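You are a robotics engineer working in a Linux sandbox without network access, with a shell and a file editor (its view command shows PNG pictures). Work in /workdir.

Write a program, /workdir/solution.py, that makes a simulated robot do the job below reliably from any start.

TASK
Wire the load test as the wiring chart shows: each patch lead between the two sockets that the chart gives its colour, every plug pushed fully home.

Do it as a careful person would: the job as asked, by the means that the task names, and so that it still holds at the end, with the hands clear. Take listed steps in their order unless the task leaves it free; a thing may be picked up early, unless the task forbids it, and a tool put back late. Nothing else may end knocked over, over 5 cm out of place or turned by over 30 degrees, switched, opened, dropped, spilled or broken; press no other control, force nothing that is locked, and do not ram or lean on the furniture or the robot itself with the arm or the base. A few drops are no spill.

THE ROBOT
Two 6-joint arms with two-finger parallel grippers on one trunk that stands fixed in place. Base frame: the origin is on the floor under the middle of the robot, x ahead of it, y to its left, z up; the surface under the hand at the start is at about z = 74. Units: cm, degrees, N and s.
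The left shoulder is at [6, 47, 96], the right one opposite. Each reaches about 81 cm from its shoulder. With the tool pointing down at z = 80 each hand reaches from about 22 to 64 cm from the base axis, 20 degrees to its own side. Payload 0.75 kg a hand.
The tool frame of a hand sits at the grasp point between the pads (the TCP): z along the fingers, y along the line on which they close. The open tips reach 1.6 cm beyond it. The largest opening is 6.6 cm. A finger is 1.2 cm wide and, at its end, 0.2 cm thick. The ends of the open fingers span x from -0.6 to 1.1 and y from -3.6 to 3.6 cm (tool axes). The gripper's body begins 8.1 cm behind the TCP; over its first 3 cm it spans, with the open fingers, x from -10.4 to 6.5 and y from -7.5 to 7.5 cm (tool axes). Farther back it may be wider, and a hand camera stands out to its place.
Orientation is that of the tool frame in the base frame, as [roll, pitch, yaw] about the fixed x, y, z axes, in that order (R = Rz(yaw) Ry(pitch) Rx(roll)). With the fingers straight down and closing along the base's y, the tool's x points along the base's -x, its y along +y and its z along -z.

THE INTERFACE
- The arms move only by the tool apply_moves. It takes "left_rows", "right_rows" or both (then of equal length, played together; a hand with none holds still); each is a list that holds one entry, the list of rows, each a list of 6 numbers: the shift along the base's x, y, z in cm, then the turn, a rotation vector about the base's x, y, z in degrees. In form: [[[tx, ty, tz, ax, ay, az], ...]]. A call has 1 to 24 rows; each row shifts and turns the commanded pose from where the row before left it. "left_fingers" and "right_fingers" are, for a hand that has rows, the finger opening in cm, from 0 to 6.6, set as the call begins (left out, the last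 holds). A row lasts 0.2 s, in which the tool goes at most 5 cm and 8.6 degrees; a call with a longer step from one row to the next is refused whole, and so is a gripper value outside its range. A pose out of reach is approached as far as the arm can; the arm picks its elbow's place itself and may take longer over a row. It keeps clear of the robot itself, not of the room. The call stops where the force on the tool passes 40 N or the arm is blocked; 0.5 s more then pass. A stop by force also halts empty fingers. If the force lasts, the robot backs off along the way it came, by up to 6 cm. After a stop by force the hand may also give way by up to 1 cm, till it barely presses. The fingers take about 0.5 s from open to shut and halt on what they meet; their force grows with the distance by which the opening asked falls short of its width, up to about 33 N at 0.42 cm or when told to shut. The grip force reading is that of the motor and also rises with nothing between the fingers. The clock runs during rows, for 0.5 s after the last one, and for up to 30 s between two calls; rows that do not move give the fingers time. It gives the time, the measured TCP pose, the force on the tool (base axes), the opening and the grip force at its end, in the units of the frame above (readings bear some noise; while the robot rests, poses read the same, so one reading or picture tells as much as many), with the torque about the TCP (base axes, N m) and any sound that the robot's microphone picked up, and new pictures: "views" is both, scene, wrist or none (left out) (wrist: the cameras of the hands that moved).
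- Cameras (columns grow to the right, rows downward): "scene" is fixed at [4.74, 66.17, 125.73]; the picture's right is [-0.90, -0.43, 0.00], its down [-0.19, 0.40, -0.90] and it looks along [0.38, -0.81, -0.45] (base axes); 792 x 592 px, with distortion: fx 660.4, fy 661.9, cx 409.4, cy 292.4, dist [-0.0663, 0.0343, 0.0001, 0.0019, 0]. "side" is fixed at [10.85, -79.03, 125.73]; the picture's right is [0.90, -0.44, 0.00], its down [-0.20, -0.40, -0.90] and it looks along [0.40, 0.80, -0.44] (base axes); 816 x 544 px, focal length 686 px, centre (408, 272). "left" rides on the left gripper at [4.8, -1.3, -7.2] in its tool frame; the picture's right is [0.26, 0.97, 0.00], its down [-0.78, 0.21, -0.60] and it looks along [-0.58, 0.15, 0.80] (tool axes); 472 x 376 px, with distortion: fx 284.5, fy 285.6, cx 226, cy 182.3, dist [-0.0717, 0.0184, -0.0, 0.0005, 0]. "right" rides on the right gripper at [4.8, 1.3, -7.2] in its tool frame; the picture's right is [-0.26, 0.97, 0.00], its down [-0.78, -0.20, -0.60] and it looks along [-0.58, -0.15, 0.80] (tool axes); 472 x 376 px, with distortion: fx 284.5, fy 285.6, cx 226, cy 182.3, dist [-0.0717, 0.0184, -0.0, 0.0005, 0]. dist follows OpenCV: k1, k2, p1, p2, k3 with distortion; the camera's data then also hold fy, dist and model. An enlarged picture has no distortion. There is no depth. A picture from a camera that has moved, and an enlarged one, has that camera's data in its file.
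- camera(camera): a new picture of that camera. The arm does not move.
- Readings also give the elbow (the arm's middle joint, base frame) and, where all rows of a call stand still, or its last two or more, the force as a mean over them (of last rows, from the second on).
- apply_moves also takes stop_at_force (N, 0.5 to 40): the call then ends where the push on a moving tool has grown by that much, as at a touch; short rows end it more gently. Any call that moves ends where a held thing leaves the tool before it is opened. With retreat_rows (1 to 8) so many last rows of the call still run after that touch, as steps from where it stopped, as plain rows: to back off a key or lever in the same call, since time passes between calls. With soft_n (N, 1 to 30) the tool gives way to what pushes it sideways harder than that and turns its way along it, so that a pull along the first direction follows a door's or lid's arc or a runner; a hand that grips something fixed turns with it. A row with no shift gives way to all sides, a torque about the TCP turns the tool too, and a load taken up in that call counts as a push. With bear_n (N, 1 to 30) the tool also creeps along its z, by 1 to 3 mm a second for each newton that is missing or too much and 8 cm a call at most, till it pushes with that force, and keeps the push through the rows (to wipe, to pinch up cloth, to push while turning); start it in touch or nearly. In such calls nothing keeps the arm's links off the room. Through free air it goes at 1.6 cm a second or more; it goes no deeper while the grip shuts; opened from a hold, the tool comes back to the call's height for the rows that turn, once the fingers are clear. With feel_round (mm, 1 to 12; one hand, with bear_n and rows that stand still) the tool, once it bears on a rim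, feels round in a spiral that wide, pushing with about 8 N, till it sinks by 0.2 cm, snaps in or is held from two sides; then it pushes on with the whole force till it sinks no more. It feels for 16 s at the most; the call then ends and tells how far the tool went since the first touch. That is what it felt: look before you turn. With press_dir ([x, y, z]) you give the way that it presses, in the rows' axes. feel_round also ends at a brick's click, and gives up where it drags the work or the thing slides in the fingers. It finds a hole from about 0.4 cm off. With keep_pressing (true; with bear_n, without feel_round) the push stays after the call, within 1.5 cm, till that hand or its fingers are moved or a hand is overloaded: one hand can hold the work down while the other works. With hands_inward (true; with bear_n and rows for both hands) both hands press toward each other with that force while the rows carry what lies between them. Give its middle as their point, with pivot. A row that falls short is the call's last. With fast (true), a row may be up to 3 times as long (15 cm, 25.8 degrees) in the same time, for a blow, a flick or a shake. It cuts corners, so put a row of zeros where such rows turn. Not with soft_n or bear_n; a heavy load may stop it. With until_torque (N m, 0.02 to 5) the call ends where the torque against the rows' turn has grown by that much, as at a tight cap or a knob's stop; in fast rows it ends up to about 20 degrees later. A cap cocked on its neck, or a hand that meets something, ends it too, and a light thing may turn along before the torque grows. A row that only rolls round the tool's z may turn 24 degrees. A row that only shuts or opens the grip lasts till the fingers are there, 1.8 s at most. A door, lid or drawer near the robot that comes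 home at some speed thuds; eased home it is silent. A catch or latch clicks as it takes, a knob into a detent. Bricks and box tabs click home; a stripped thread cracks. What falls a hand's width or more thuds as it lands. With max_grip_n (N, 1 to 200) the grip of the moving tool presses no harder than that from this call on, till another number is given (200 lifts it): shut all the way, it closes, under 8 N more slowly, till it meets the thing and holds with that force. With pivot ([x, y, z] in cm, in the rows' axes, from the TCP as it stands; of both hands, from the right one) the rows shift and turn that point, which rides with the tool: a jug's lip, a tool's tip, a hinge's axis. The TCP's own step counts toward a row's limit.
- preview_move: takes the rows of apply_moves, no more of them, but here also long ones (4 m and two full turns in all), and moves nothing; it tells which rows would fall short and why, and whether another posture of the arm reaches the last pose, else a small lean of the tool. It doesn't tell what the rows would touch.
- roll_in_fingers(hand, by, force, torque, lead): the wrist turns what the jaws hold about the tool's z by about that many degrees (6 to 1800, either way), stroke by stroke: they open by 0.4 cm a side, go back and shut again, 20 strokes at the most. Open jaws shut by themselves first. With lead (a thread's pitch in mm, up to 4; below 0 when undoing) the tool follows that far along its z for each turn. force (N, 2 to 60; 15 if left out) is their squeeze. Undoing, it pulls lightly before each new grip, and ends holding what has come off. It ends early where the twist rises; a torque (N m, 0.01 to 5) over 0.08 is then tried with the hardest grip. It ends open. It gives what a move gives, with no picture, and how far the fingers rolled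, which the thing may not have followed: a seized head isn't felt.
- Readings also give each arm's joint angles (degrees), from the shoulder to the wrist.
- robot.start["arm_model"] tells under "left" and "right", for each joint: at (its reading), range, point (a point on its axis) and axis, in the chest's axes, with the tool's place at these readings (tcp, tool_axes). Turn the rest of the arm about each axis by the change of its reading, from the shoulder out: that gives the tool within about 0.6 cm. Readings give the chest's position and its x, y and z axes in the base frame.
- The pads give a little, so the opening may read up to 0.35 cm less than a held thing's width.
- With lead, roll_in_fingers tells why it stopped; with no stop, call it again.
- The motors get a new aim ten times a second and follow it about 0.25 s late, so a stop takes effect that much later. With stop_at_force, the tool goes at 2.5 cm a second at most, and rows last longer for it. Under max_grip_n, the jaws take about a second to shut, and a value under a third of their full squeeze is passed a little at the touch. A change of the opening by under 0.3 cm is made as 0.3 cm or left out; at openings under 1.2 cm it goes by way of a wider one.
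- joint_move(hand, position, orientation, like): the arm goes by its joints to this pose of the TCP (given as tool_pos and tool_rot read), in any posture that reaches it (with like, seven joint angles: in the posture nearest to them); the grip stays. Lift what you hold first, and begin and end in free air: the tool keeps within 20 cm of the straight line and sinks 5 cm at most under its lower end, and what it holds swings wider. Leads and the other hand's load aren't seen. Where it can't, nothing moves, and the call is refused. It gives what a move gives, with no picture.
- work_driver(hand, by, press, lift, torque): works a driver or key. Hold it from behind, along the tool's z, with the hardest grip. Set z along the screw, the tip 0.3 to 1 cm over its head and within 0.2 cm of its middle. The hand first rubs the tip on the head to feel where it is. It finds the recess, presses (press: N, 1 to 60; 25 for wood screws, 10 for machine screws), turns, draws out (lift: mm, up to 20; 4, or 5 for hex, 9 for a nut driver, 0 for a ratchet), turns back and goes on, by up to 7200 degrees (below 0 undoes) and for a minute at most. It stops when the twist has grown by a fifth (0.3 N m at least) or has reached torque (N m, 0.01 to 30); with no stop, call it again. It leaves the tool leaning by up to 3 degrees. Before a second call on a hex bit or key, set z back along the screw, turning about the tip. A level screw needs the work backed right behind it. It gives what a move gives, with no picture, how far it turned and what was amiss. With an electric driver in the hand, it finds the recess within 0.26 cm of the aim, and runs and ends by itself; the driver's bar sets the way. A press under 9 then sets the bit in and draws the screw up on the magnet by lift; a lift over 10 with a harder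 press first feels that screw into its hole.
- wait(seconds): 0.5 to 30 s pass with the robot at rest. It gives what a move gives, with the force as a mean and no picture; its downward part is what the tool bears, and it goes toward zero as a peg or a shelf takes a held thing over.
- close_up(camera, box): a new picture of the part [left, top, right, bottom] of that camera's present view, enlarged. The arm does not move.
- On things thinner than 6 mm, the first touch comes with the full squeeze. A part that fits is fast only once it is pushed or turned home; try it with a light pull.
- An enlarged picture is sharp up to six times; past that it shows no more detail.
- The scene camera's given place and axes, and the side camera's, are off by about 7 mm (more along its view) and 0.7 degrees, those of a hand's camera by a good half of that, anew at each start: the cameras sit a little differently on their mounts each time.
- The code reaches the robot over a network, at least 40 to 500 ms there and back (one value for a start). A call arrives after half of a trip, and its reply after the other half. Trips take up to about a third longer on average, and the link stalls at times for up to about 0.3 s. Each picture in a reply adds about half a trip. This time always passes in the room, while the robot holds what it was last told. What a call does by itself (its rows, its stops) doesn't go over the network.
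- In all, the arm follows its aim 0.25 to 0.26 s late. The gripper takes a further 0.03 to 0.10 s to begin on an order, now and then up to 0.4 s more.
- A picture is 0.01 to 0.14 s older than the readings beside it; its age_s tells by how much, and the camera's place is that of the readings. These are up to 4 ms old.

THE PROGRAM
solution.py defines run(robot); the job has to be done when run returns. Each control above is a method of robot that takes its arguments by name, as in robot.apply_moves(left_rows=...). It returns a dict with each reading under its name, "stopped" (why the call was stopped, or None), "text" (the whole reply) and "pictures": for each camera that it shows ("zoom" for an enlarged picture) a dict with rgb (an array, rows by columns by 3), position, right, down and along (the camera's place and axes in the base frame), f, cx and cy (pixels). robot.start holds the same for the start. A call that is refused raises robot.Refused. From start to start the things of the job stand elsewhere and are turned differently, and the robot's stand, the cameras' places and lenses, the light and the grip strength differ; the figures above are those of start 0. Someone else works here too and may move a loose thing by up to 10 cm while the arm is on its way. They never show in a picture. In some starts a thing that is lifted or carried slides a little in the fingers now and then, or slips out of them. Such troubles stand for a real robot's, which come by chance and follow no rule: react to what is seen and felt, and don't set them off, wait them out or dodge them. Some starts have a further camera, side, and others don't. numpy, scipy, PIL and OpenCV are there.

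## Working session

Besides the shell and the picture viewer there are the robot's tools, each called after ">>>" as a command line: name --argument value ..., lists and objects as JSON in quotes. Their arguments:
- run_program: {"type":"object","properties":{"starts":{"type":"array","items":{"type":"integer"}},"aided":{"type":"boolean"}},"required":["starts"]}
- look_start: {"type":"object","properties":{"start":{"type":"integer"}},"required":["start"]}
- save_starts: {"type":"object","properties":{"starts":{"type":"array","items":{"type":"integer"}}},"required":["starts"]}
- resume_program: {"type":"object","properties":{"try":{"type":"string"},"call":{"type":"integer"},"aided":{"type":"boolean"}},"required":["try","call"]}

Start 0 reads:
time: 0.0
left_tool_pos: [33.93, 9.94, 101.75]
left_tool_rot: [178.9, -0.8, 179.8]
left_ft_force: [-0.1, -0.4, 0.8]
left_wrist_torque: [-0.02, -0.01, 0.01]
left_width: 6.6
left_grasp_force: 0.1
left_joint angles: [53.0, 22.2, 0.0, 67.4, 0.0, 91.7, 52.7]
left_elbow: [16.2, 33.49, 121.5]
right_tool_pos: [35.05, -22.71, 107.19]
right_tool_rot: [-179.3, -1.0, -179.9]
right_ft_force: [0.7, -0.5, 0.7]
right_wrist_torque: [0.0, -0.02, 0.0]
right_width: 6.6
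right_grasp_force: 0.0
right_joint angles: [39.8, 4.6, 0.0, 82.1, 0.1, 94.6, 39.7]
right_elbow: [12.41, -41.6, 125.41]
chest position: [0.01, 0.01, 96.0]
chest axes: [[1.0, 0.0, 0.0], [0.0, 1.0, 0.0], [0.0, 0.0, 1.0]]
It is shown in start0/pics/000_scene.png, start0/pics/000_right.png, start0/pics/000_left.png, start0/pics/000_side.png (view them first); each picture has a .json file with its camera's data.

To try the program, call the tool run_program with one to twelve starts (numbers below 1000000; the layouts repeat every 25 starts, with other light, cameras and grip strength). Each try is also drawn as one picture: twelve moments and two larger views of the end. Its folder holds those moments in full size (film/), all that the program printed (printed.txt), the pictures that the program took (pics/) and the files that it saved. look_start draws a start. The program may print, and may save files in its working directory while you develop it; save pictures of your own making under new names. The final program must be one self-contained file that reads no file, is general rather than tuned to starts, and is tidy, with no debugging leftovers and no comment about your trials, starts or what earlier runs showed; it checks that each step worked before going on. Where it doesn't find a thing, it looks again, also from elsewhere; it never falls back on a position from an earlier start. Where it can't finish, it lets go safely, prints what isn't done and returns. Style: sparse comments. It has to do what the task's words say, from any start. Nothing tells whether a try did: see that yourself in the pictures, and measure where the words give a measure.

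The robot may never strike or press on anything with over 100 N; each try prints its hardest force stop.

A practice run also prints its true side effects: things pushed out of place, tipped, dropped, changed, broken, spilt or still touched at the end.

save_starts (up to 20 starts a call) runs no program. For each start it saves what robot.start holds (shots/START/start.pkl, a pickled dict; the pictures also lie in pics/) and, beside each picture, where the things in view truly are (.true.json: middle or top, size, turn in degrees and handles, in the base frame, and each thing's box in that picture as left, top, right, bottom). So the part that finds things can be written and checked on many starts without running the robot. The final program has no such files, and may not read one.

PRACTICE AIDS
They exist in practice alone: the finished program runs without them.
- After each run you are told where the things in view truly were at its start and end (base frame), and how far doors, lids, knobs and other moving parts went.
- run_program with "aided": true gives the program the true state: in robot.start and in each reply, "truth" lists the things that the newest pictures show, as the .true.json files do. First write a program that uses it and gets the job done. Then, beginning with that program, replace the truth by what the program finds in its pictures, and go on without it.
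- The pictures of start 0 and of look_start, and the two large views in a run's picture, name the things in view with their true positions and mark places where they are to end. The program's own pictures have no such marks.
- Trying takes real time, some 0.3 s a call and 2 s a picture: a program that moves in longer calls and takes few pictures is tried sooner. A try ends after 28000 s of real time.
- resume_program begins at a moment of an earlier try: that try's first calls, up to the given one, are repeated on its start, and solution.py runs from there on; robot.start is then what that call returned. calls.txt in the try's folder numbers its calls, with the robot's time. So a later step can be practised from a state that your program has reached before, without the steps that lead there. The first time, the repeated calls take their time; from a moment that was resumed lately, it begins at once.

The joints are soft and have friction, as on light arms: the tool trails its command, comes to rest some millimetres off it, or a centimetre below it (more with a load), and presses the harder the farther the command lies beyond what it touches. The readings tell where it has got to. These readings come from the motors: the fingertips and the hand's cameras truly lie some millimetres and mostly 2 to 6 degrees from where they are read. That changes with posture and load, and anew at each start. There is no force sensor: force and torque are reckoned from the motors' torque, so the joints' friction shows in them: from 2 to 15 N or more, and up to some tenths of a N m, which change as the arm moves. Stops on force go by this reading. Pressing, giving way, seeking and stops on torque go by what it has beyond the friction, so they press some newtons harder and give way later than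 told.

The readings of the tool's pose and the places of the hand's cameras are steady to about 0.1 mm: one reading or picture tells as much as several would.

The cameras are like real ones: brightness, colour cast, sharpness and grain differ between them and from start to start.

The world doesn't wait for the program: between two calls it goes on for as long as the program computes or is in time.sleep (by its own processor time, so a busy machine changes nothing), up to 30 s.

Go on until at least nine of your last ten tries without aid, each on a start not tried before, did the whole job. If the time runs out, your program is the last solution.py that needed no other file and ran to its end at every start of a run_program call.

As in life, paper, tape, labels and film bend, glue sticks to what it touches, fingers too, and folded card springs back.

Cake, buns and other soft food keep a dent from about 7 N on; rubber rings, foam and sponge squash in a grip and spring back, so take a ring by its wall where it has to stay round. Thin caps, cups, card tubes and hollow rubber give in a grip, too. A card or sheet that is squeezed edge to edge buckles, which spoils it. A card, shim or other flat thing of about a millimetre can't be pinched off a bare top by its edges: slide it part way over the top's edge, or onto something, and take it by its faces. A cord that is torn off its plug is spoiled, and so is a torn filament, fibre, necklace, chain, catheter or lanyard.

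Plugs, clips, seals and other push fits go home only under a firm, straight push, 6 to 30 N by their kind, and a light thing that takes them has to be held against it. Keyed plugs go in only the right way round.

```bash
cd /workdir; ls -laR . | head -50; for f in start0/pics/*.json; do echo $f; cat $f; echo; done; nproc; free -g; python3 -c "import cv2, numpy, scipy; print(cv2.__version__, numpy.__version__, scipy.__version__)"; pip list 2>/dev/null
```

```text
.:
total 16
drwxr-xr-x  4 agent agent 4096 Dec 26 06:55 .
drwxr-xr-x 22 root  root  4096 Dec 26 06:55 ..
drwxr-xr-x  2 agent agent 4096 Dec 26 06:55 pics
drwxr-xr-x  3 agent agent 4096 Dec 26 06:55 start0

./pics:
total 8
drwxr-xr-x 2 agent agent 4096 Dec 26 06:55 .
drwxr-xr-x 4 agent agent 4096 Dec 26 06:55 ..

./start0:
total 12
drwxr-xr-x 3 agent agent 4096 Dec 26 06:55 .
drwxr-xr-x 4 agent agent 4096 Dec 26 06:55 ..
drwxr-xr-x 2 agent agent 4096 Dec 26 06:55 pics

./start0/pics:
total 1936
drwxr-xr-x 2 agent agent   4096 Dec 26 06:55 .
drwxr-xr-x 3 agent agent   4096 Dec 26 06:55 ..
-rw-r--r-- 1 agent agent    270 Jan  1  1970 000_left.json
-rw-r--r-- 1 agent agent 238478 Jan  1  1970 000_left.png
-rw-r--r-- 1 agent agent    275 Jan  1  1970 000_right.json
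-rw-r--r-- 1 agent agent 262172 Jan  1  1970 000_right.png
-rw-r--r-- 1 agent agent    272 Jan  1  1970 000_scene.json
-rw-r--r-- 1 agent agent 739992 Jan  1  1970 000_scene.png
-rw-r--r-- 1 agent agent    193 Jan  1  1970 000_side.json
-rw-r--r-- 1 agent agent 708069 Jan  1  1970 000_side.png
start0/pics/000_left.json
{"position": [29.18, 8.55, 109.07], "right": [-0.2511, 0.9678, 0.0217], "down": [0.7851, 0.1905, 0.5893], "along": [0.5661, 0.165, -0.8077], "f": 284.5, "cx": 226.0, "cy": 182.3, "fy": 285.6, "dist": [-0.0717, 0.0184, -0.0, 0.0005, 0], "model": "radial", "age_s": 0.032}
start0/pics/000_right.json
{"position": [30.38, -21.52, 114.56], "right": [0.2542, 0.9671, -0.0168], "down": [0.7864, -0.1965, 0.5856], "along": [0.5629, -0.1621, -0.8104], "f": 284.5, "cx": 226.0, "cy": 182.3, "fy": 285.6, "dist": [-0.0717, 0.0184, -0.0, 0.0005, 0], "model": "radial", "age_s": 0.044}
start0/pics/000_scene.json
{"position": [4.74, 66.17, 125.73], "right": [-0.9033, -0.429, 0.0], "down": [-0.1912, 0.4027, -0.8952], "along": [0.384, -0.8086, -0.4458], "f": 660.4, "cx": 409.4, "cy": 292.4, "fy": 661.9, "dist": [-0.0663, 0.0343, 0.0001, 0.0019, 0], "model": "radial", "age_s": 0.039}
start0/pics/000_side.json
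{"position": [10.85, -79.03, 125.73], "right": [0.896, -0.444, 0.0], "down": [-0.196, -0.3955, -0.8973], "along": [0.3984, 0.804, -0.4414], "f": 685.5, "cx": 408.0, "cy": 272.0, "age_s": 0.027}
2
               total        used        free      shared  buff/cache   available
Mem:               3           0           3           0           0           3
Swap:              0           0           0
4.12.0 2.3.5 1.16.1
```

View /workdir/start0/pics/000_scene.png

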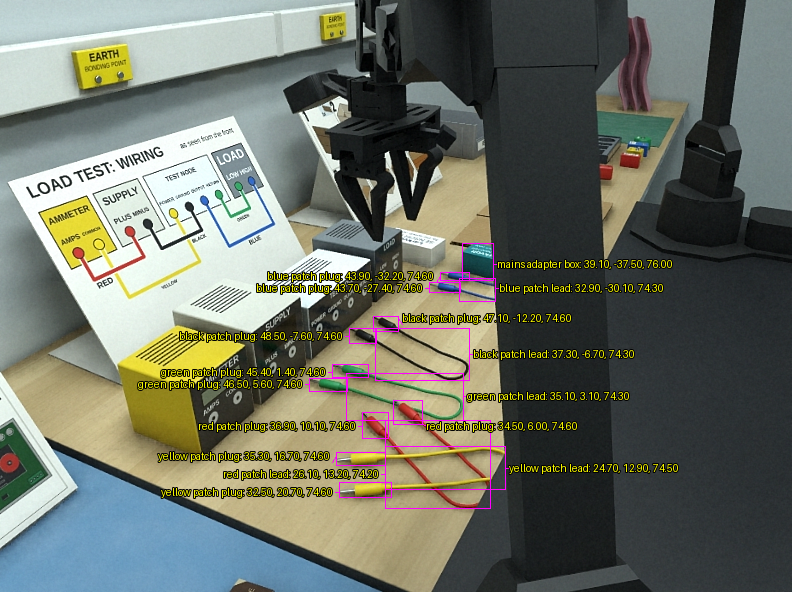

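View /workdir/start0/pics/000_right.png

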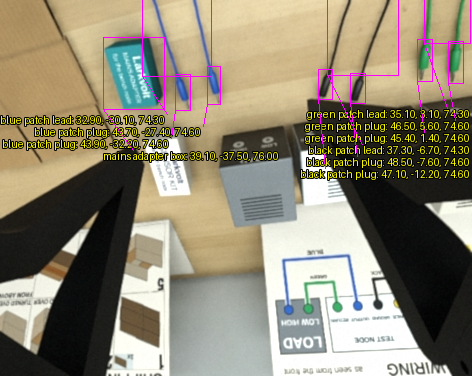

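View /workdir/start0/pics/000_left.png

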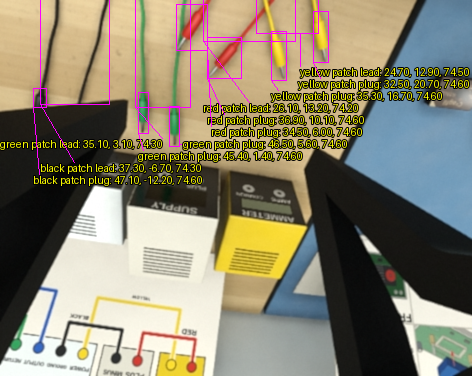

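View /workdir/start0/pics/000_side.png

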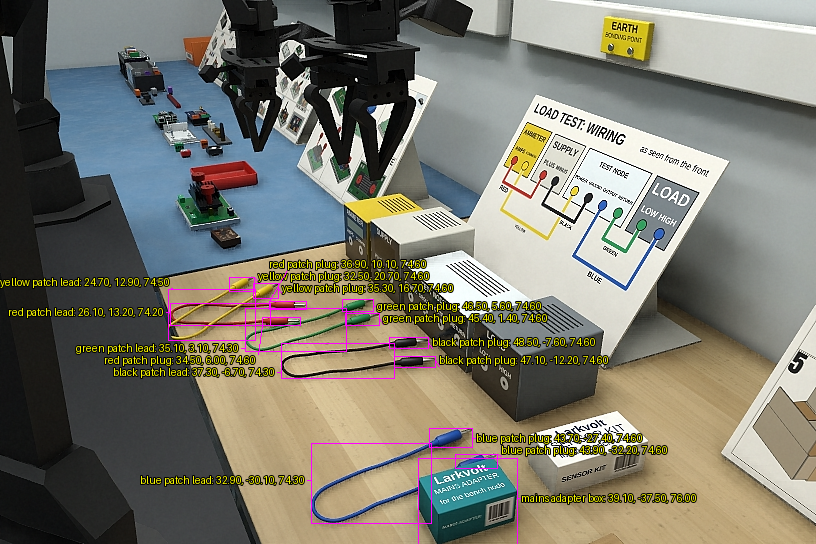

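>>> save_starts --starts '[0,1,2,3,4,5,6,7,8,9,10,11,12]'

```text
shots/0: start.pkl, pics/000_scene.true.json, pics/000_right.true.json, pics/000_left.true.json, pics/000_side.true.json
shots/1: start.pkl, pics/000_scene.true.json, pics/000_right.true.json, pics/000_left.true.json, pics/000_side.true.json
shots/2: start.pkl, pics/000_scene.true.json, pics/000_right.true.json, pics/000_left.true.json, pics/000_side.true.json
shots/3: start.pkl, pics/000_scene.true.json, pics/000_right.true.json, pics/000_left.true.json, pics/000_side.true.json
shots/4: start.pkl, pics/000_scene.true.json, pics/000_right.true.json, pics/000_left.true.json, pics/000_side.true.json
shots/5: start.pkl, pics/000_scene.true.json, pics/000_right.true.json, pics/000_left.true.json, pics/000_side.true.json
shots/6: start.pkl, pics/000_scene.true.json, pics/000_right.true.json, pics/000_left.true.json, pics/000_side.true.json
shots/7: start.pkl, pics/000_scene.true.json, pics/000_right.true.json, pics/000_left.true.json, pics/000_side.true.json
shots/8: start.pkl, pics/000_scene.true.json, pics/000_right.true.json, pics/000_left.true.json, pics/000_side.true.json
shots/9: start.pkl, pics/000_scene.true.json, pics/000_right.true.json, pics/000_left.true.json, pics/000_side.true.json
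shots/10: start.pkl, pics/000_scene.true.json, pics/000_right.true.json, pics/000_left.true.json, pics/000_side.true.json
shots/11: start.pkl, pics/000_scene.true.json, pics/000_right.true.json, pics/000_left.true.json, pics/000_side.true.json
shots/12: start.pkl, pics/000_scene.true.json, pics/000_right.true.json, pics/000_left.true.json, pics/000_side.true.json
```

>>> look_start --start 1

```text
time: 0.0
left_tool_pos: [31.23, 16.76, 109.87]
left_tool_rot: [179.1, -0.8, 179.9]
left_ft_force: [-0.3, 0.7, -0.1]
left_wrist_torque: [0.01, -0.02, 0.01]
left_width: 6.6
left_grasp_force: 0.1
left_joint angles: [50.2, 8.3, 0.0, 72.0, 0.0, 100.9, 50.0]
left_elbow: [12.59, 39.12, 124.81]
right_tool_pos: [32.14, -14.72, 105.42]
right_tool_rot: [-179.2, -0.7, -179.8]
right_ft_force: [-0.6, 0.1, -0.4]
right_wrist_torque: [0.01, 0.01, 0.01]
right_width: 6.6
right_grasp_force: 0.0
right_joint angles: [51.0, 11.8, 0.0, 75.8, 0.0, 93.5, 50.8]
right_elbow: [13.49, -37.7, 124.21]
chest position: [0.02, -0.01, 96.02]
chest axes: [[1.0, 0.0, 0.0], [0.0, 1.0, 0.0], [0.0, 0.0, 1.0]]
pictures: runs/002_start1/pics/000_scene.png, runs/002_start1/pics/000_right.png, runs/002_start1/pics/000_left.png, runs/002_start1/pics/000_side.png
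```

```bash
cd /workdir; ls shots/0/pics; cat shots/0/pics/000_side.true.json | python3 -m json.tool | head -150; python3 -c "
import pickle
s=pickle.load(open('shots/0/start.pkl','rb'))
for k,v in s.items():
    if k=='pictures':
        for c,p in v.items(): print(c,{a:(b.shape if a=='rgb' else b) for a,b in p.items()})
    else: print(k,':',v)
"
```

```text
000_left.json
000_left.png
000_left.true.json
000_right.json
000_right.png
000_right.true.json
000_scene.json
000_scene.png
000_scene.true.json
000_side.json
000_side.png
000_side.true.json
{
    "time_s": 0.0,
    "things": [
        {
            "name": "yellow patch lead",
            "centre": [
                24.7,
                12.9,
                74.5
            ],
            "corners": [
                [
                    18.6,
                    11.0,
                    74.4
                ],
                [
                    20.6,
                    8.2,
                    74.3
                ],
                [
                    32.6,
                    15.1,
                    74.7
                ],
                [
                    29.9,
                    19.1,
                    74.7
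                ]
            ],
            "top_z": 74.7,
            "box": [
                168,
                289,
                255,
                340
            ]
        },
        {
            "name": "yellow patch plug",
            "centre": [
                32.5,
                20.7,
                74.6
            ],
            "size": [
                1.2,
                1.2,
                4.6
            ],
            "yaw": -57.0,
            "tilt": 89,
            "foot_top_z": [
                73.9,
                75.3
            ],
            "box": [
                229,
                277,
                254,
                291
            ]
        },
        {
            "name": "yellow patch plug",
            "centre": [
                35.3,
                16.7,
                74.6
            ],
            "size": [
                1.2,
                1.2,
                4.6
            ],
            "yaw": -60.0,
            "tilt": 88,
            "foot_top_z": [
                73.9,
                75.3
            ],
            "box": [
                253,
                283,
                278,
                298
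            ]
        },
        {
            "name": "red patch lead",
            "centre": [
                26.1,
                13.2,
                74.2
            ],
            "corners": [
                [
                    20.3,
                    14.3,
                    74.2
                ],
                [
                    31.7,
                    7.3,
                    74.6
                ],
                [
                    34.2,
                    11.6,
                    74.6
                ],
                [
                    21.8,
                    17.7,
                    74.2
                ]
            ],
            "top_z": 74.6,
            "box": [
                170,
                303,
                270,
                325
            ]
        },
        {
            "name": "red patch plug",
            "centre": [
                36.9,
                10.1,
                74.6
            ],
            "size": [
                1.2,
                1.2,
                4.6
            ],
            "yaw": -119.0,
            "tilt": 90,
            "foot_top_z": [
                74.0,
                75.2
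            ],
            "box": [
                269,
                301,
                306,
                309
stopped : None
text : time: 0.0
left_tool_pos: [33.93, 9.94, 101.75]
left_tool_rot: [178.9, -0.8, 179.8]
left_ft_force: [-0.1, -0.4, 0.8]
left_wrist_torque: [-0.02, -0.01, 0.01]
left_width: 6.6
left_grasp_force: 0.1
left_joint angles: [53.0, 22.2, 0.0, 67.4, 0.0, 91.7, 52.7]
left_elbow: [16.2, 33.49, 121.5]
right_tool_pos: [35.05, -22.71, 107.19]
right_tool_rot: [-179.3, -1.0, -179.9]
right_ft_force: [0.7, -0.5, 0.7]
right_wrist_torque: [0.0, -0.02, 0.0]
right_width: 6.6
right_grasp_force: 0.0
right_joint angles: [39.8, 4.6, 0.0, 82.1, 0.1, 94.6, 39.7]
right_elbow: [12.41, -41.6, 125.41]
chest position: [0.01, 0.01, 96.0]
chest axes: [[1.0, 0.0, 0.0], [0.0, 1.0, 0.0], [0.0, 0.0, 1.0]]
time : 0.0
left_tool_pos : [33.93, 9.94, 101.75]
left_tool_rot : [178.9, -0.8, 179.8]
left_ft_force : [-0.1, -0.4, 0.8]
left_wrist_torque : [-0.02, -0.01, 0.01]
left_width : 6.6
left_grasp_force : 0.1
left_joint angles : [53.0, 22.2, 0.0, 67.4, 0.0, 91.7, 52.7]
left_elbow : [16.2, 33.49, 121.5]
right_tool_pos : [35.05, -22.71, 107.19]
right_tool_rot : [-179.3, -1.0, -179.9]
right_ft_force : [0.7, -0.5, 0.7]
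right_wrist_torque : [0.0, -0.02, 0.0]
right_width : 6.6
right_grasp_force : 0.0
right_joint angles : [39.8, 4.6, 0.0, 82.1, 0.1, 94.6, 39.7]
right_elbow : [12.41, -41.6, 125.41]
chest position : [0.01, 0.01, 96.0]
chest axes : [[1.0, 0.0, 0.0], [0.0, 1.0, 0.0], [0.0, 0.0, 1.0]]
scene {'position': array([  4.74,  66.17, 125.73]), 'right': array([-0.9033, -0.429 ,  0.    ]), 'down': array([-0.1912,  0.4027, -0.8952]), 'along': array([ 0.384 , -0.8086, -0.4458]), 'f': 660.4, 'cx': 409.4, 'cy': 292.4, 'fy': 661.9, 'dist': array([-0.0663,  0.0343,  0.0001,  0.0019,  0.    ]), 'model': 'radial', 'age_s': 0.039, 'rgb': (592, 792, 3)}
right {'position': array([ 30.38, -21.52, 114.56]), 'right': array([ 0.2542,  0.9671, -0.0168]), 'down': array([ 0.7864, -0.1965,  0.5856]), 'along': array([ 0.5629, -0.1621, -0.8104]), 'f': 284.5, 'cx': 226.0, 'cy': 182.3, 'fy': 285.6, 'dist': array([-0.0717,  0.0184, -0.    ,  0.0005,  0.    ]), 'model': 'radial', 'age_s': 0.044, 'rgb': (376, 472, 3)}
left {'position': array([ 29.18,   8.55, 109.07]), 'right': array([-0.2511,  0.9678,  0.0217]), 'down': array([0.7851, 0.1905, 0.5893]), 'along': array([ 0.5661,  0.165 , -0.8077]), 'f': 284.5, 'cx': 226.0, 'cy': 182.3, 'fy': 285.6, 'dist': array([-0.0717,  0.0184, -0.    ,  0.0005,  0.    ]), 'model': 'radial', 'age_s': 0.032, 'rgb': (376, 472, 3)}
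side {'position': array([ 10.85, -79.03, 125.73]), 'right': array([ 0.896, -0.444,  0.   ]), 'down': array([-0.196 , -0.3955, -0.8973]), 'along': array([ 0.3984,  0.804 , -0.4414]), 'f': 685.5, 'cx': 408.0, 'cy': 272.0, 'age_s': 0.027, 'rgb': (544, 816, 3)}
arm_model : {'left': {'at': [52.99, 22.24, 0.0, 67.39, 0.04, 91.72, 52.73], 'range': [[-175.0, 175.0], [-104.0, 70.0], [0.0, 0.0], [2.0, 178.0], [-175.0, 175.0], [-105.0, 126.0], [-175.0, 175.0]], 'point': [[6.0, 47.0, -4.8], [6.0, 47.0, 0.0], [6.0, 47.0, 0.0], [16.15, 33.53, 25.51], [28.19, 17.56, 25.64], [34.21, 9.57, 25.71], [34.06, 9.77, 15.23]], 'axis': [[0.0, 0.0, -1.0], [0.7986, 0.6019, 0.0], [0.0, 0.0, 0.0], [0.7986, 0.6019, 0.0], [-0.6019, 0.7985, -0.0064], [0.7986, 0.6019, -0.0007], [0.0148, -0.0184, 0.9997]], 'slides': [False, False, False, False, False, False, False], 'tcp': [33.92, 9.94, 5.74], 'tool_axes': [[-0.9999, 0.0037, 0.0141], [0.004, 0.9998, 0.0183], [-0.014, 0.0184, -0.9997]]}, 'right': {'at': [39.85, 4.62, 0.0, 82.08, 0.08, 94.58, 39.65], 'range': [[-175.0, 175.0], [-104.0, 70.0], [0.0, 0.0], [2.0, 178.0], [-175.0, 175.0], [-105.0, 126.0], [-175.0, 175.0]], 'point': [[6.0, -47.0, -4.81], [6.0, -47.0, 0.0], [6.0, -47.0, 0.0], [12.41, -41.65, 29.42], [27.74, -28.85, 30.58], [35.41, -22.46, 31.15], [35.22, -22.6, 20.68]], 'axis': [[0.0, 0.0, 1.0], [-0.6408, 0.7677, 0.0], [0.0, 0.0, 0.0], [-0.6408, 0.7677, 0.0], [0.7665, 0.6397, 0.0577], [-0.6408, 0.7677, 0.0015], [-0.018, -0.0131, -0.9998]], 'slides': [False, False, False, False, False, False, False], 'tcp': [35.05, -22.72, 11.18], 'tool_axes': [[-0.9998, -0.0026, 0.0173], [-0.0028, 0.9999, -0.0131], [-0.0172, -0.0131, -0.9998]]}}
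```

>>> save_starts --starts '[13,14,15,16,17,18,19,20,21,22,23,24]'

```text
shots/13: start.pkl, pics/000_scene.true.json, pics/000_right.true.json, pics/000_left.true.json, pics/000_side.true.json
shots/14: start.pkl, pics/000_scene.true.json, pics/000_right.true.json, pics/000_left.true.json, pics/000_side.true.json
shots/15: start.pkl, pics/000_scene.true.json, pics/000_right.true.json, pics/000_left.true.json, pics/000_side.true.json
shots/16: start.pkl, pics/000_scene.true.json, pics/000_right.true.json, pics/000_left.true.json, pics/000_side.true.json
shots/17: start.pkl, pics/000_scene.true.json, pics/000_right.true.json, pics/000_left.true.json, pics/000_side.true.json
shots/18: start.pkl, pics/000_scene.true.json, pics/000_right.true.json, pics/000_left.true.json, pics/000_side.true.json
shots/19: start.pkl, pics/000_scene.true.json, pics/000_right.true.json, pics/000_left.true.json, pics/000_side.true.json
shots/20: start.pkl, pics/000_scene.true.json, pics/000_right.true.json, pics/000_left.true.json, pics/000_side.true.json
shots/21: start.pkl, pics/000_scene.true.json, pics/000_right.true.json, pics/000_left.true.json, pics/000_side.true.json
shots/22: start.pkl, pics/000_scene.true.json, pics/000_right.true.json, pics/000_left.true.json, pics/000_side.true.json
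shots/23: start.pkl, pics/000_scene.true.json, pics/000_right.true.json, pics/000_left.true.json, pics/000_side.true.json
shots/24: start.pkl, pics/000_scene.true.json, pics/000_right.true.json, pics/000_left.true.json, pics/000_side.true.json
```

```bash
cd /workdir; mkdir -p dev; cat > dev/mont.py <<'E'
import cv2, numpy as np, sys
def montage(ims, cols, size=None, labels=None):
    if size is None: size=(max(i.shape[1] for i in ims), max(i.shape[0] for i in ims))
    out=[]
    for k,i in enumerate(ims):
        if i.ndim==2: i=cv2.cvtColor(i,cv2.COLOR_GRAY2BGR)
        s=min(size[0]/i.shape[1], size[1]/i.shape[0])
        j=cv2.resize(i,None,fx=s,fy=s,interpolation=cv2.INTER_AREA if s<1 else cv2.INTER_CUBIC) if abs(s-1)>1e-6 else i
        c=np.zeros((size[1],size[0],3),np.uint8); c[:min(j.shape[0],size[1]),:min(j.shape[1],size[0])]=j[:size[1],:size[0]]
        if labels: 
            cv2.putText(c,str(labels[k]),(4,16),0,0.55,(0,0,0),3); cv2.putText(c,str(labels[k]),(4,16),0,0.55,(255,255,255),1)
        out.append(c)
    while len(out)%cols: out.append(np.zeros_like(out[0]))
    return np.vstack([np.hstack(out[r:r+cols]) for r in range(0,len(out),cols)])
if __name__=='__main__':
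    o,cols=sys.argv[1],int(sys.argv[2]); fs=sys.argv[3:]
    size=None
    if 'x' in fs[0] and fs[0].replace('x','').isdigit(): size=tuple(map(int,fs[0].split('x'))); fs=fs[1:]
    cv2.imwrite(o,montage([cv2.imread(f) for f in fs],cols,size,[f.split('/')[-3][-8:]+'/'+f.split('/')[-1][:-4] if f.count('/')>1 else f for f in fs]))
E
mkdir -p v
python3 dev/mont.py v/a.png 3 660x494 $(for i in 0 1 2 3 4 5 6 7 8; do echo shots/$i/pics/000_scene.png; done)
python3 dev/mont.py v/b.png 3 660x494 $(for i in 9 10 11 12 13 14 15 16 17; do echo shots/$i/pics/000_scene.png; done)
python3 dev/mont.py v/c.png 3 660x494 $(for i in 18 19 20 21 22 23 24; do echo shots/$i/pics/000_scene.png; done)
python3 - <<'E'
import json,glob
for s in range(25):
    seen={}
    for f in glob.glob(f'/workdir/shots/{s}/pics/*.true.json'):
        d=json.load(open(f))
        for t in d['things']:
            seen[(t['name'],tuple(t.get('centre',t.get('top',[]))))]=t
    print('---',s,[k for k in d if k!='things'])
    if s<3:
      for k,t in sorted(seen.items()): print({a:b for a,b in t.items() if a!='box'})
    else: print(sorted(set(k[0] for k in seen)))
E
```

```text
--- 0 ['time_s']
{'name': 'black patch lead', 'centre': [37.3, -6.7, 74.3], 'corners': [[31.2, -7.1, 74.2], [44.1, -11.2, 74.6], [45.5, -6.8, 74.6], [31.7, -3.3, 74.2]], 'top_z': 74.6}
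{'name': 'black patch plug', 'centre': [47.1, -12.2, 74.6], 'size': [1.2, 1.2, 4.6], 'yaw': -108.0, 'tilt': 90, 'foot_top_z': [74.0, 75.2]}
{'name': 'black patch plug', 'centre': [48.5, -7.6, 74.6], 'size': [1.2, 1.2, 4.6], 'yaw': -105.0, 'tilt': 90, 'foot_top_z': [74.0, 75.2]}
{'name': 'blue patch lead', 'centre': [32.9, -30.1, 74.3], 'corners': [[26.6, -28.7, 74.2], [26.7, -32.2, 74.2], [40.8, -32.3, 74.6], [40.6, -27.5, 74.6]], 'top_z': 74.6}
{'name': 'blue patch plug', 'centre': [43.7, -27.4, 74.6], 'size': [1.2, 1.2, 4.6], 'yaw': -89.0, 'tilt': 90, 'foot_top_z': [74.0, 75.2]}
{'name': 'blue patch plug', 'centre': [43.9, -32.2, 74.6], 'size': [1.2, 1.2, 4.6], 'yaw': -89.0, 'tilt': 90, 'foot_top_z': [74.0, 75.2]}
{'name': 'green patch lead', 'centre': [35.1, 3.1, 74.3], 'corners': [[28.7, 4.6, 74.2], [28.8, 1.1, 74.2], [42.3, 1.3, 74.6], [43.4, 5.3, 74.6]], 'top_z': 74.6}
{'name': 'green patch plug', 'centre': [45.4, 1.4, 74.6], 'size': [1.2, 1.2, 4.6], 'yaw': -88.0, 'tilt': 90, 'foot_top_z': [74.0, 75.2]}
{'name': 'green patch plug', 'centre': [46.5, 5.6, 74.6], 'size': [1.2, 1.2, 4.6], 'yaw': -84.0, 'tilt': 90, 'foot_top_z': [74.0, 75.2]}
{'name': 'mains adapter box', 'centre': [39.1, -37.5, 76.0], 'size': [8.2, 5.0, 4.0], 'yaw': -6.0, 'tilt': 0, 'foot_top_z': [74.0, 78.0]}
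{'name': 'red patch lead', 'centre': [26.1, 13.2, 74.2], 'corners': [[20.3, 14.3, 74.2], [31.7, 7.3, 74.6], [34.2, 11.6, 74.6], [21.8, 17.7, 74.2]], 'top_z': 74.6}
{'name': 'red patch plug', 'centre': [34.5, 6.0, 74.6], 'size': [1.2, 1.2, 4.6], 'yaw': -116.0, 'tilt': 90, 'foot_top_z': [74.0, 75.2]}
{'name': 'red patch plug', 'centre': [36.9, 10.1, 74.6], 'size': [1.2, 1.2, 4.6], 'yaw': -119.0, 'tilt': 90, 'foot_top_z': [74.0, 75.2]}
{'name': 'yellow patch lead', 'centre': [24.7, 12.9, 74.5], 'corners': [[18.6, 11.0, 74.4], [20.6, 8.2, 74.3], [32.6, 15.1, 74.7], [29.9, 19.1, 74.7]], 'top_z': 74.7}
{'name': 'yellow patch plug', 'centre': [32.5, 20.7, 74.6], 'size': [1.2, 1.2, 4.6], 'yaw': -57.0, 'tilt': 89, 'foot_top_z': [73.9, 75.3]}
{'name': 'yellow patch plug', 'centre': [35.3, 16.7, 74.6], 'size': [1.2, 1.2, 4.6], 'yaw': -60.0, 'tilt': 88, 'foot_top_z': [73.9, 75.3]}
--- 1 ['time_s']
{'name': 'black patch lead', 'centre': [35.7, -6.7, 74.3], 'corners': [[29.7, -8.6, 74.2], [43.3, -9.5, 74.6], [43.6, -4.7, 74.6], [29.4, -4.8, 74.2]], 'top_z': 74.6}
{'name': 'black patch plug', 'centre': [46.4, -9.6, 74.6], 'size': [1.2, 1.2, 4.6], 'yaw': -93.0, 'tilt': 90, 'foot_top_z': [74.0, 75.2]}
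{'name': 'black patch plug', 'centre': [46.7, -4.9, 74.6], 'size': [1.2, 1.2, 4.6], 'yaw': -93.0, 'tilt': 90, 'foot_top_z': [74.0, 75.2]}
{'name': 'blue patch lead', 'centre': [32.0, -24.7, 74.3], 'corners': [[25.6, -24.6, 74.2], [26.4, -28.0, 74.2], [40.2, -25.4, 74.6], [39.2, -20.7, 74.6]], 'top_z': 74.6}
{'name': 'blue patch plug', 'centre': [42.2, -20.0, 74.6], 'size': [1.2, 1.2, 4.6], 'yaw': -78.0, 'tilt': 90, 'foot_top_z': [74.0, 75.2]}
{'name': 'blue patch plug', 'centre': [43.2, -24.7, 74.6], 'size': [1.2, 1.2, 4.6], 'yaw': -78.0, 'tilt': 90, 'foot_top_z': [74.0, 75.2]}
{'name': 'green patch lead', 'centre': [30.1, 8.3, 74.5], 'corners': [[23.8, 9.1, 74.9], [35.8, 2.5, 74.6], [38.6, 7.4, 74.7], [25.2, 12.6, 74.3]], 'top_z': 75.0}
{'name': 'green patch plug', 'centre': [38.3, 0.8, 74.6], 'size': [1.2, 1.2, 4.6], 'yaw': -124.0, 'tilt': 89, 'foot_top_z': [73.8, 75.3]}
{'name': 'green patch plug', 'centre': [41.4, 6.3, 74.6], 'size': [1.2, 1.2, 4.6], 'yaw': -111.0, 'tilt': 88, 'foot_top_z': [73.8, 75.4]}
{'name': 'mains adapter box', 'centre': [39.1, -32.5, 76.0], 'size': [8.2, 5.0, 4.0], 'yaw': -6.0, 'tilt': 0, 'foot_top_z': [74.0, 78.0]}
{'name': 'red patch lead', 'centre': [33.2, 8.8, 74.4], 'corners': [[27.1, 7.7, 74.5], [29.0, 4.6, 74.2], [41.3, 10.0, 74.6], [39.1, 14.4, 74.6]], 'top_z': 74.6}
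{'name': 'red patch plug', 'centre': [41.9, 15.7, 74.6], 'size': [1.2, 1.2, 4.6], 'yaw': -67.0, 'tilt': 90, 'foot_top_z': [73.9, 75.3]}
{'name': 'red patch plug', 'centre': [44.1, 11.4, 74.6], 'size': [1.2, 1.2, 4.6], 'yaw': -63.0, 'tilt': 90, 'foot_top_z': [73.9, 75.3]}
{'name': 'yellow patch lead', 'centre': [28.3, 24.6, 74.3], 'corners': [[22.4, 23.5, 74.2], [35.7, 21.2, 74.6], [36.4, 25.9, 74.6], [22.7, 27.3, 74.2]], 'top_z': 74.6}
{'name': 'yellow patch plug', 'centre': [38.8, 20.7, 74.6], 'size': [1.2, 1.2, 4.6], 'yaw': -98.0, 'tilt': 90, 'foot_top_z': [74.0, 75.2]}
{'name': 'yellow patch plug', 'centre': [39.5, 25.5, 74.6], 'size': [1.2, 1.2, 4.6], 'yaw': -98.0, 'tilt': 90, 'foot_top_z': [74.0, 75.2]}
--- 2 ['time_s']
{'name': 'black patch lead', 'centre': [36.0, -18.1, 74.3], 'corners': [[29.7, -20.0, 74.2], [32.1, -23.0, 74.2], [44.0, -16.3, 74.6], [41.4, -12.0, 74.6]], 'top_z': 74.6}
{'name': 'black patch plug', 'centre': [44.2, -10.6, 74.6], 'size': [1.2, 1.2, 4.6], 'yaw': -63.0, 'tilt': 90, 'foot_top_z': [74.0, 75.2]}
{'name': 'black patch plug', 'centre': [46.6, -14.7, 74.6], 'size': [1.2, 1.2, 4.6], 'yaw': -59.0, 'tilt': 90, 'foot_top_z': [74.0, 75.2]}
{'name': 'blue patch lead', 'centre': [32.3, -21.9, 74.4], 'corners': [[25.7, -20.7, 74.4], [26.0, -23.8, 74.2], [40.1, -23.6, 74.6], [40.2, -19.9, 74.7]], 'top_z': 74.7}
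{'name': 'blue patch plug', 'centre': [43.2, -23.6, 74.6], 'size': [1.2, 1.2, 4.6], 'yaw': -89.0, 'tilt': 90, 'foot_top_z': [73.9, 75.3]}
{'name': 'blue patch plug', 'centre': [43.3, -19.5, 74.6], 'size': [1.2, 1.2, 4.6], 'yaw': -83.0, 'tilt': 88, 'foot_top_z': [73.8, 75.4]}
{'name': 'burnt power module', 'centre': [34.1, 39.0, 74.9], 'size': [5.8, 3.7, 1.9], 'yaw': -84.0, 'tilt': 0, 'foot_top_z': [74.0, 75.9]}
{'name': 'green patch lead', 'centre': [31.3, -5.3, 74.3], 'corners': [[24.7, -5.1, 74.2], [26.0, -8.7, 74.2], [39.4, -6.1, 74.6], [38.5, -1.4, 74.6]], 'top_z': 74.6}
{'name': 'green patch plug', 'centre': [41.5, -0.8, 74.6], 'size': [1.2, 1.2, 4.6], 'yaw': -78.0, 'tilt': 90, 'foot_top_z': [74.0, 75.2]}
{'name': 'green patch plug', 'centre': [42.5, -5.5, 74.6], 'size': [1.2, 1.2, 4.6], 'yaw': -78.0, 'tilt': 90, 'foot_top_z': [74.0, 75.2]}
{'name': 'red patch lead', 'centre': [35.8, 3.0, 74.3], 'corners': [[29.6, 2.4, 74.2], [31.3, -0.9, 74.2], [43.9, 3.8, 74.6], [42.1, 8.2, 74.6]], 'top_z': 74.6}
{'name': 'red patch plug', 'centre': [45.0, 9.4, 74.6], 'size': [1.2, 1.2, 4.6], 'yaw': -68.0, 'tilt': 90, 'foot_top_z': [74.0, 75.2]}
{'name': 'red patch plug', 'centre': [46.8, 5.0, 74.6], 'size': [1.2, 1.2, 4.6], 'yaw': -68.0, 'tilt': 90, 'foot_top_z': [74.0, 75.2]}
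{'name': 'yellow patch lead', 'centre': [33.3, 24.7, 74.3], 'corners': [[27.3, 26.7, 74.2], [38.4, 18.4, 74.6], [41.1, 22.4, 74.6], [29.3, 29.6, 74.2]], 'top_z': 74.6}
{'name': 'yellow patch plug', 'centre': [41.0, 16.6, 74.6], 'size': [1.2, 1.2, 4.6], 'yaw': -124.0, 'tilt': 90, 'foot_top_z': [74.0, 75.2]}
{'name': 'yellow patch plug', 'centre': [43.7, 20.6, 74.6], 'size': [1.2, 1.2, 4.6], 'yaw': -124.0, 'tilt': 90, 'foot_top_z': [74.0, 75.2]}
--- 3 ['time_s']
['black patch lead', 'black patch plug', 'blue patch lead', 'blue patch plug', 'burnt power module', 'green patch lead', 'green patch plug', 'red patch lead', 'red patch plug', 'yellow patch lead', 'yellow patch plug']
--- 4 ['time_s']
['black patch lead', 'black patch plug', 'blue patch lead', 'blue patch plug', 'green patch lead', 'green patch plug', 'mains adapter box', 'red patch lead', 'red patch plug', 'yellow patch lead', 'yellow patch plug']
--- 5 ['time_s']
['black patch lead', 'black patch plug', 'blue patch lead', 'blue patch plug', 'green patch lead', 'green patch plug', 'mains adapter box', 'red patch lead', 'red patch plug', 'yellow patch lead', 'yellow patch plug']
--- 6 ['time_s']
['black patch lead', 'black patch plug', 'blue patch lead', 'blue patch plug', 'green patch lead', 'green patch plug', 'mains adapter box', 'red patch lead', 'red patch plug', 'yellow patch lead', 'yellow patch plug']
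--- 7 ['time_s']
['black patch lead', 'black patch plug', 'blue patch lead', 'blue patch plug', 'green patch lead', 'green patch plug', 'mains adapter box', 'red patch lead', 'red patch plug', 'yellow patch lead', 'yellow patch plug']
--- 8 ['time_s']
['black patch lead', 'black patch plug', 'blue patch lead', 'blue patch plug', 'green patch lead', 'green patch plug', 'mains adapter box', 'red patch lead', 'red patch plug', 'yellow patch lead', 'yellow patch plug']
--- 9 ['time_s']
['black patch lead', 'black patch plug', 'blue patch lead', 'blue patch plug', 'burnt power module', 'green patch lead', 'green patch plug', 'red patch lead', 'red patch plug', 'yellow patch lead', 'yellow patch plug']
--- 10 ['time_s']
['black patch lead', 'black patch plug', 'blue patch lead', 'blue patch plug', 'burnt power module', 'green patch lead', 'green patch plug', 'red patch lead', 'red patch plug', 'yellow patch lead', 'yellow patch plug']
--- 11 ['time_s']
['black patch lead', 'black patch plug', 'blue patch lead', 'blue patch plug', 'green patch lead', 'green patch plug', 'mains adapter box', 'red patch lead', 'red patch plug', 'yellow patch lead', 'yellow patch plug']
--- 12 ['time_s']
['black patch lead', 'black patch plug', 'blue patch lead', 'blue patch plug', 'green patch lead', 'green patch plug', 'mains adapter box', 'red patch lead', 'red patch plug', 'yellow patch lead', 'yellow patch plug']
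--- 13 ['time_s']
['black patch lead', 'black patch plug', 'blue patch lead', 'blue patch plug', 'green patch lead', 'green patch plug', 'mains adapter box', 'red patch lead', 'red patch plug', 'yellow patch lead', 'yellow patch plug']
--- 14 ['time_s']
['black patch lead', 'black patch plug', 'blue patch lead', 'blue patch plug', 'burnt power module', 'green patch lead', 'green patch plug', 'red patch lead', 'red patch plug', 'yellow patch lead', 'yellow patch plug']
--- 15 ['time_s']
['black patch lead', 'black patch plug', 'blue patch lead', 'blue patch plug', 'burnt power module', 'green patch lead', 'green patch plug', 'red patch lead', 'red patch plug', 'yellow patch lead', 'yellow patch plug']
--- 16 ['time_s']
['black patch lead', 'black patch plug', 'blue patch lead', 'blue patch plug', 'green patch lead', 'green patch plug', 'mains adapter box', 'red patch lead', 'red patch plug', 'yellow patch lead', 'yellow patch plug']
--- 17 ['time_s']
['black patch lead', 'black patch plug', 'blue patch lead', 'blue patch plug', 'green patch lead', 'green patch plug', 'mains adapter box', 'red patch lead', 'red patch plug', 'yellow patch lead', 'yellow patch plug']
--- 18 ['time_s']
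['black patch lead', 'black patch plug', 'blue patch lead', 'blue patch plug', 'green patch lead', 'green patch plug', 'mains adapter box', 'red patch lead', 'red patch plug', 'yellow patch lead', 'yellow patch plug']
--- 19 ['time_s']
['black patch lead', 'black patch plug', 'blue patch lead', 'blue patch plug', 'green patch lead', 'green patch plug', 'mains adapter box', 'red patch lead', 'red patch plug', 'yellow patch lead', 'yellow patch plug']
--- 20 ['time_s']
['black patch lead', 'black patch plug', 'blue patch lead', 'blue patch plug', 'burnt power module', 'green patch lead', 'green patch plug', 'red patch lead', 'red patch plug', 'yellow patch lead', 'yellow patch plug']
--- 21 ['time_s']
['black patch lead', 'black patch plug', 'blue patch lead', 'blue patch plug', 'green patch lead', 'green patch plug', 'mains adapter box', 'red patch lead', 'red patch plug', 'yellow patch lead', 'yellow patch plug']
--- 22 ['time_s']
['black patch lead', 'black patch plug', 'blue patch lead', 'blue patch plug', 'green patch lead', 'green patch plug', 'mains adapter box', 'red patch lead', 'red patch plug', 'yellow patch lead', 'yellow patch plug']
--- 23 ['time_s']
['black patch lead', 'black patch plug', 'blue patch lead', 'blue patch plug', 'burnt power module', 'green patch lead', 'green patch plug', 'red patch lead', 'red patch plug', 'yellow patch lead', 'yellow patch plug']
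--- 24 ['time_s']
['black patch lead', 'black patch plug', 'blue patch lead', 'blue patch plug', 'green patch lead', 'green patch plug', 'mains adapter box', 'red patch lead', 'red patch plug', 'yellow patch lead', 'yellow patch plug']
```

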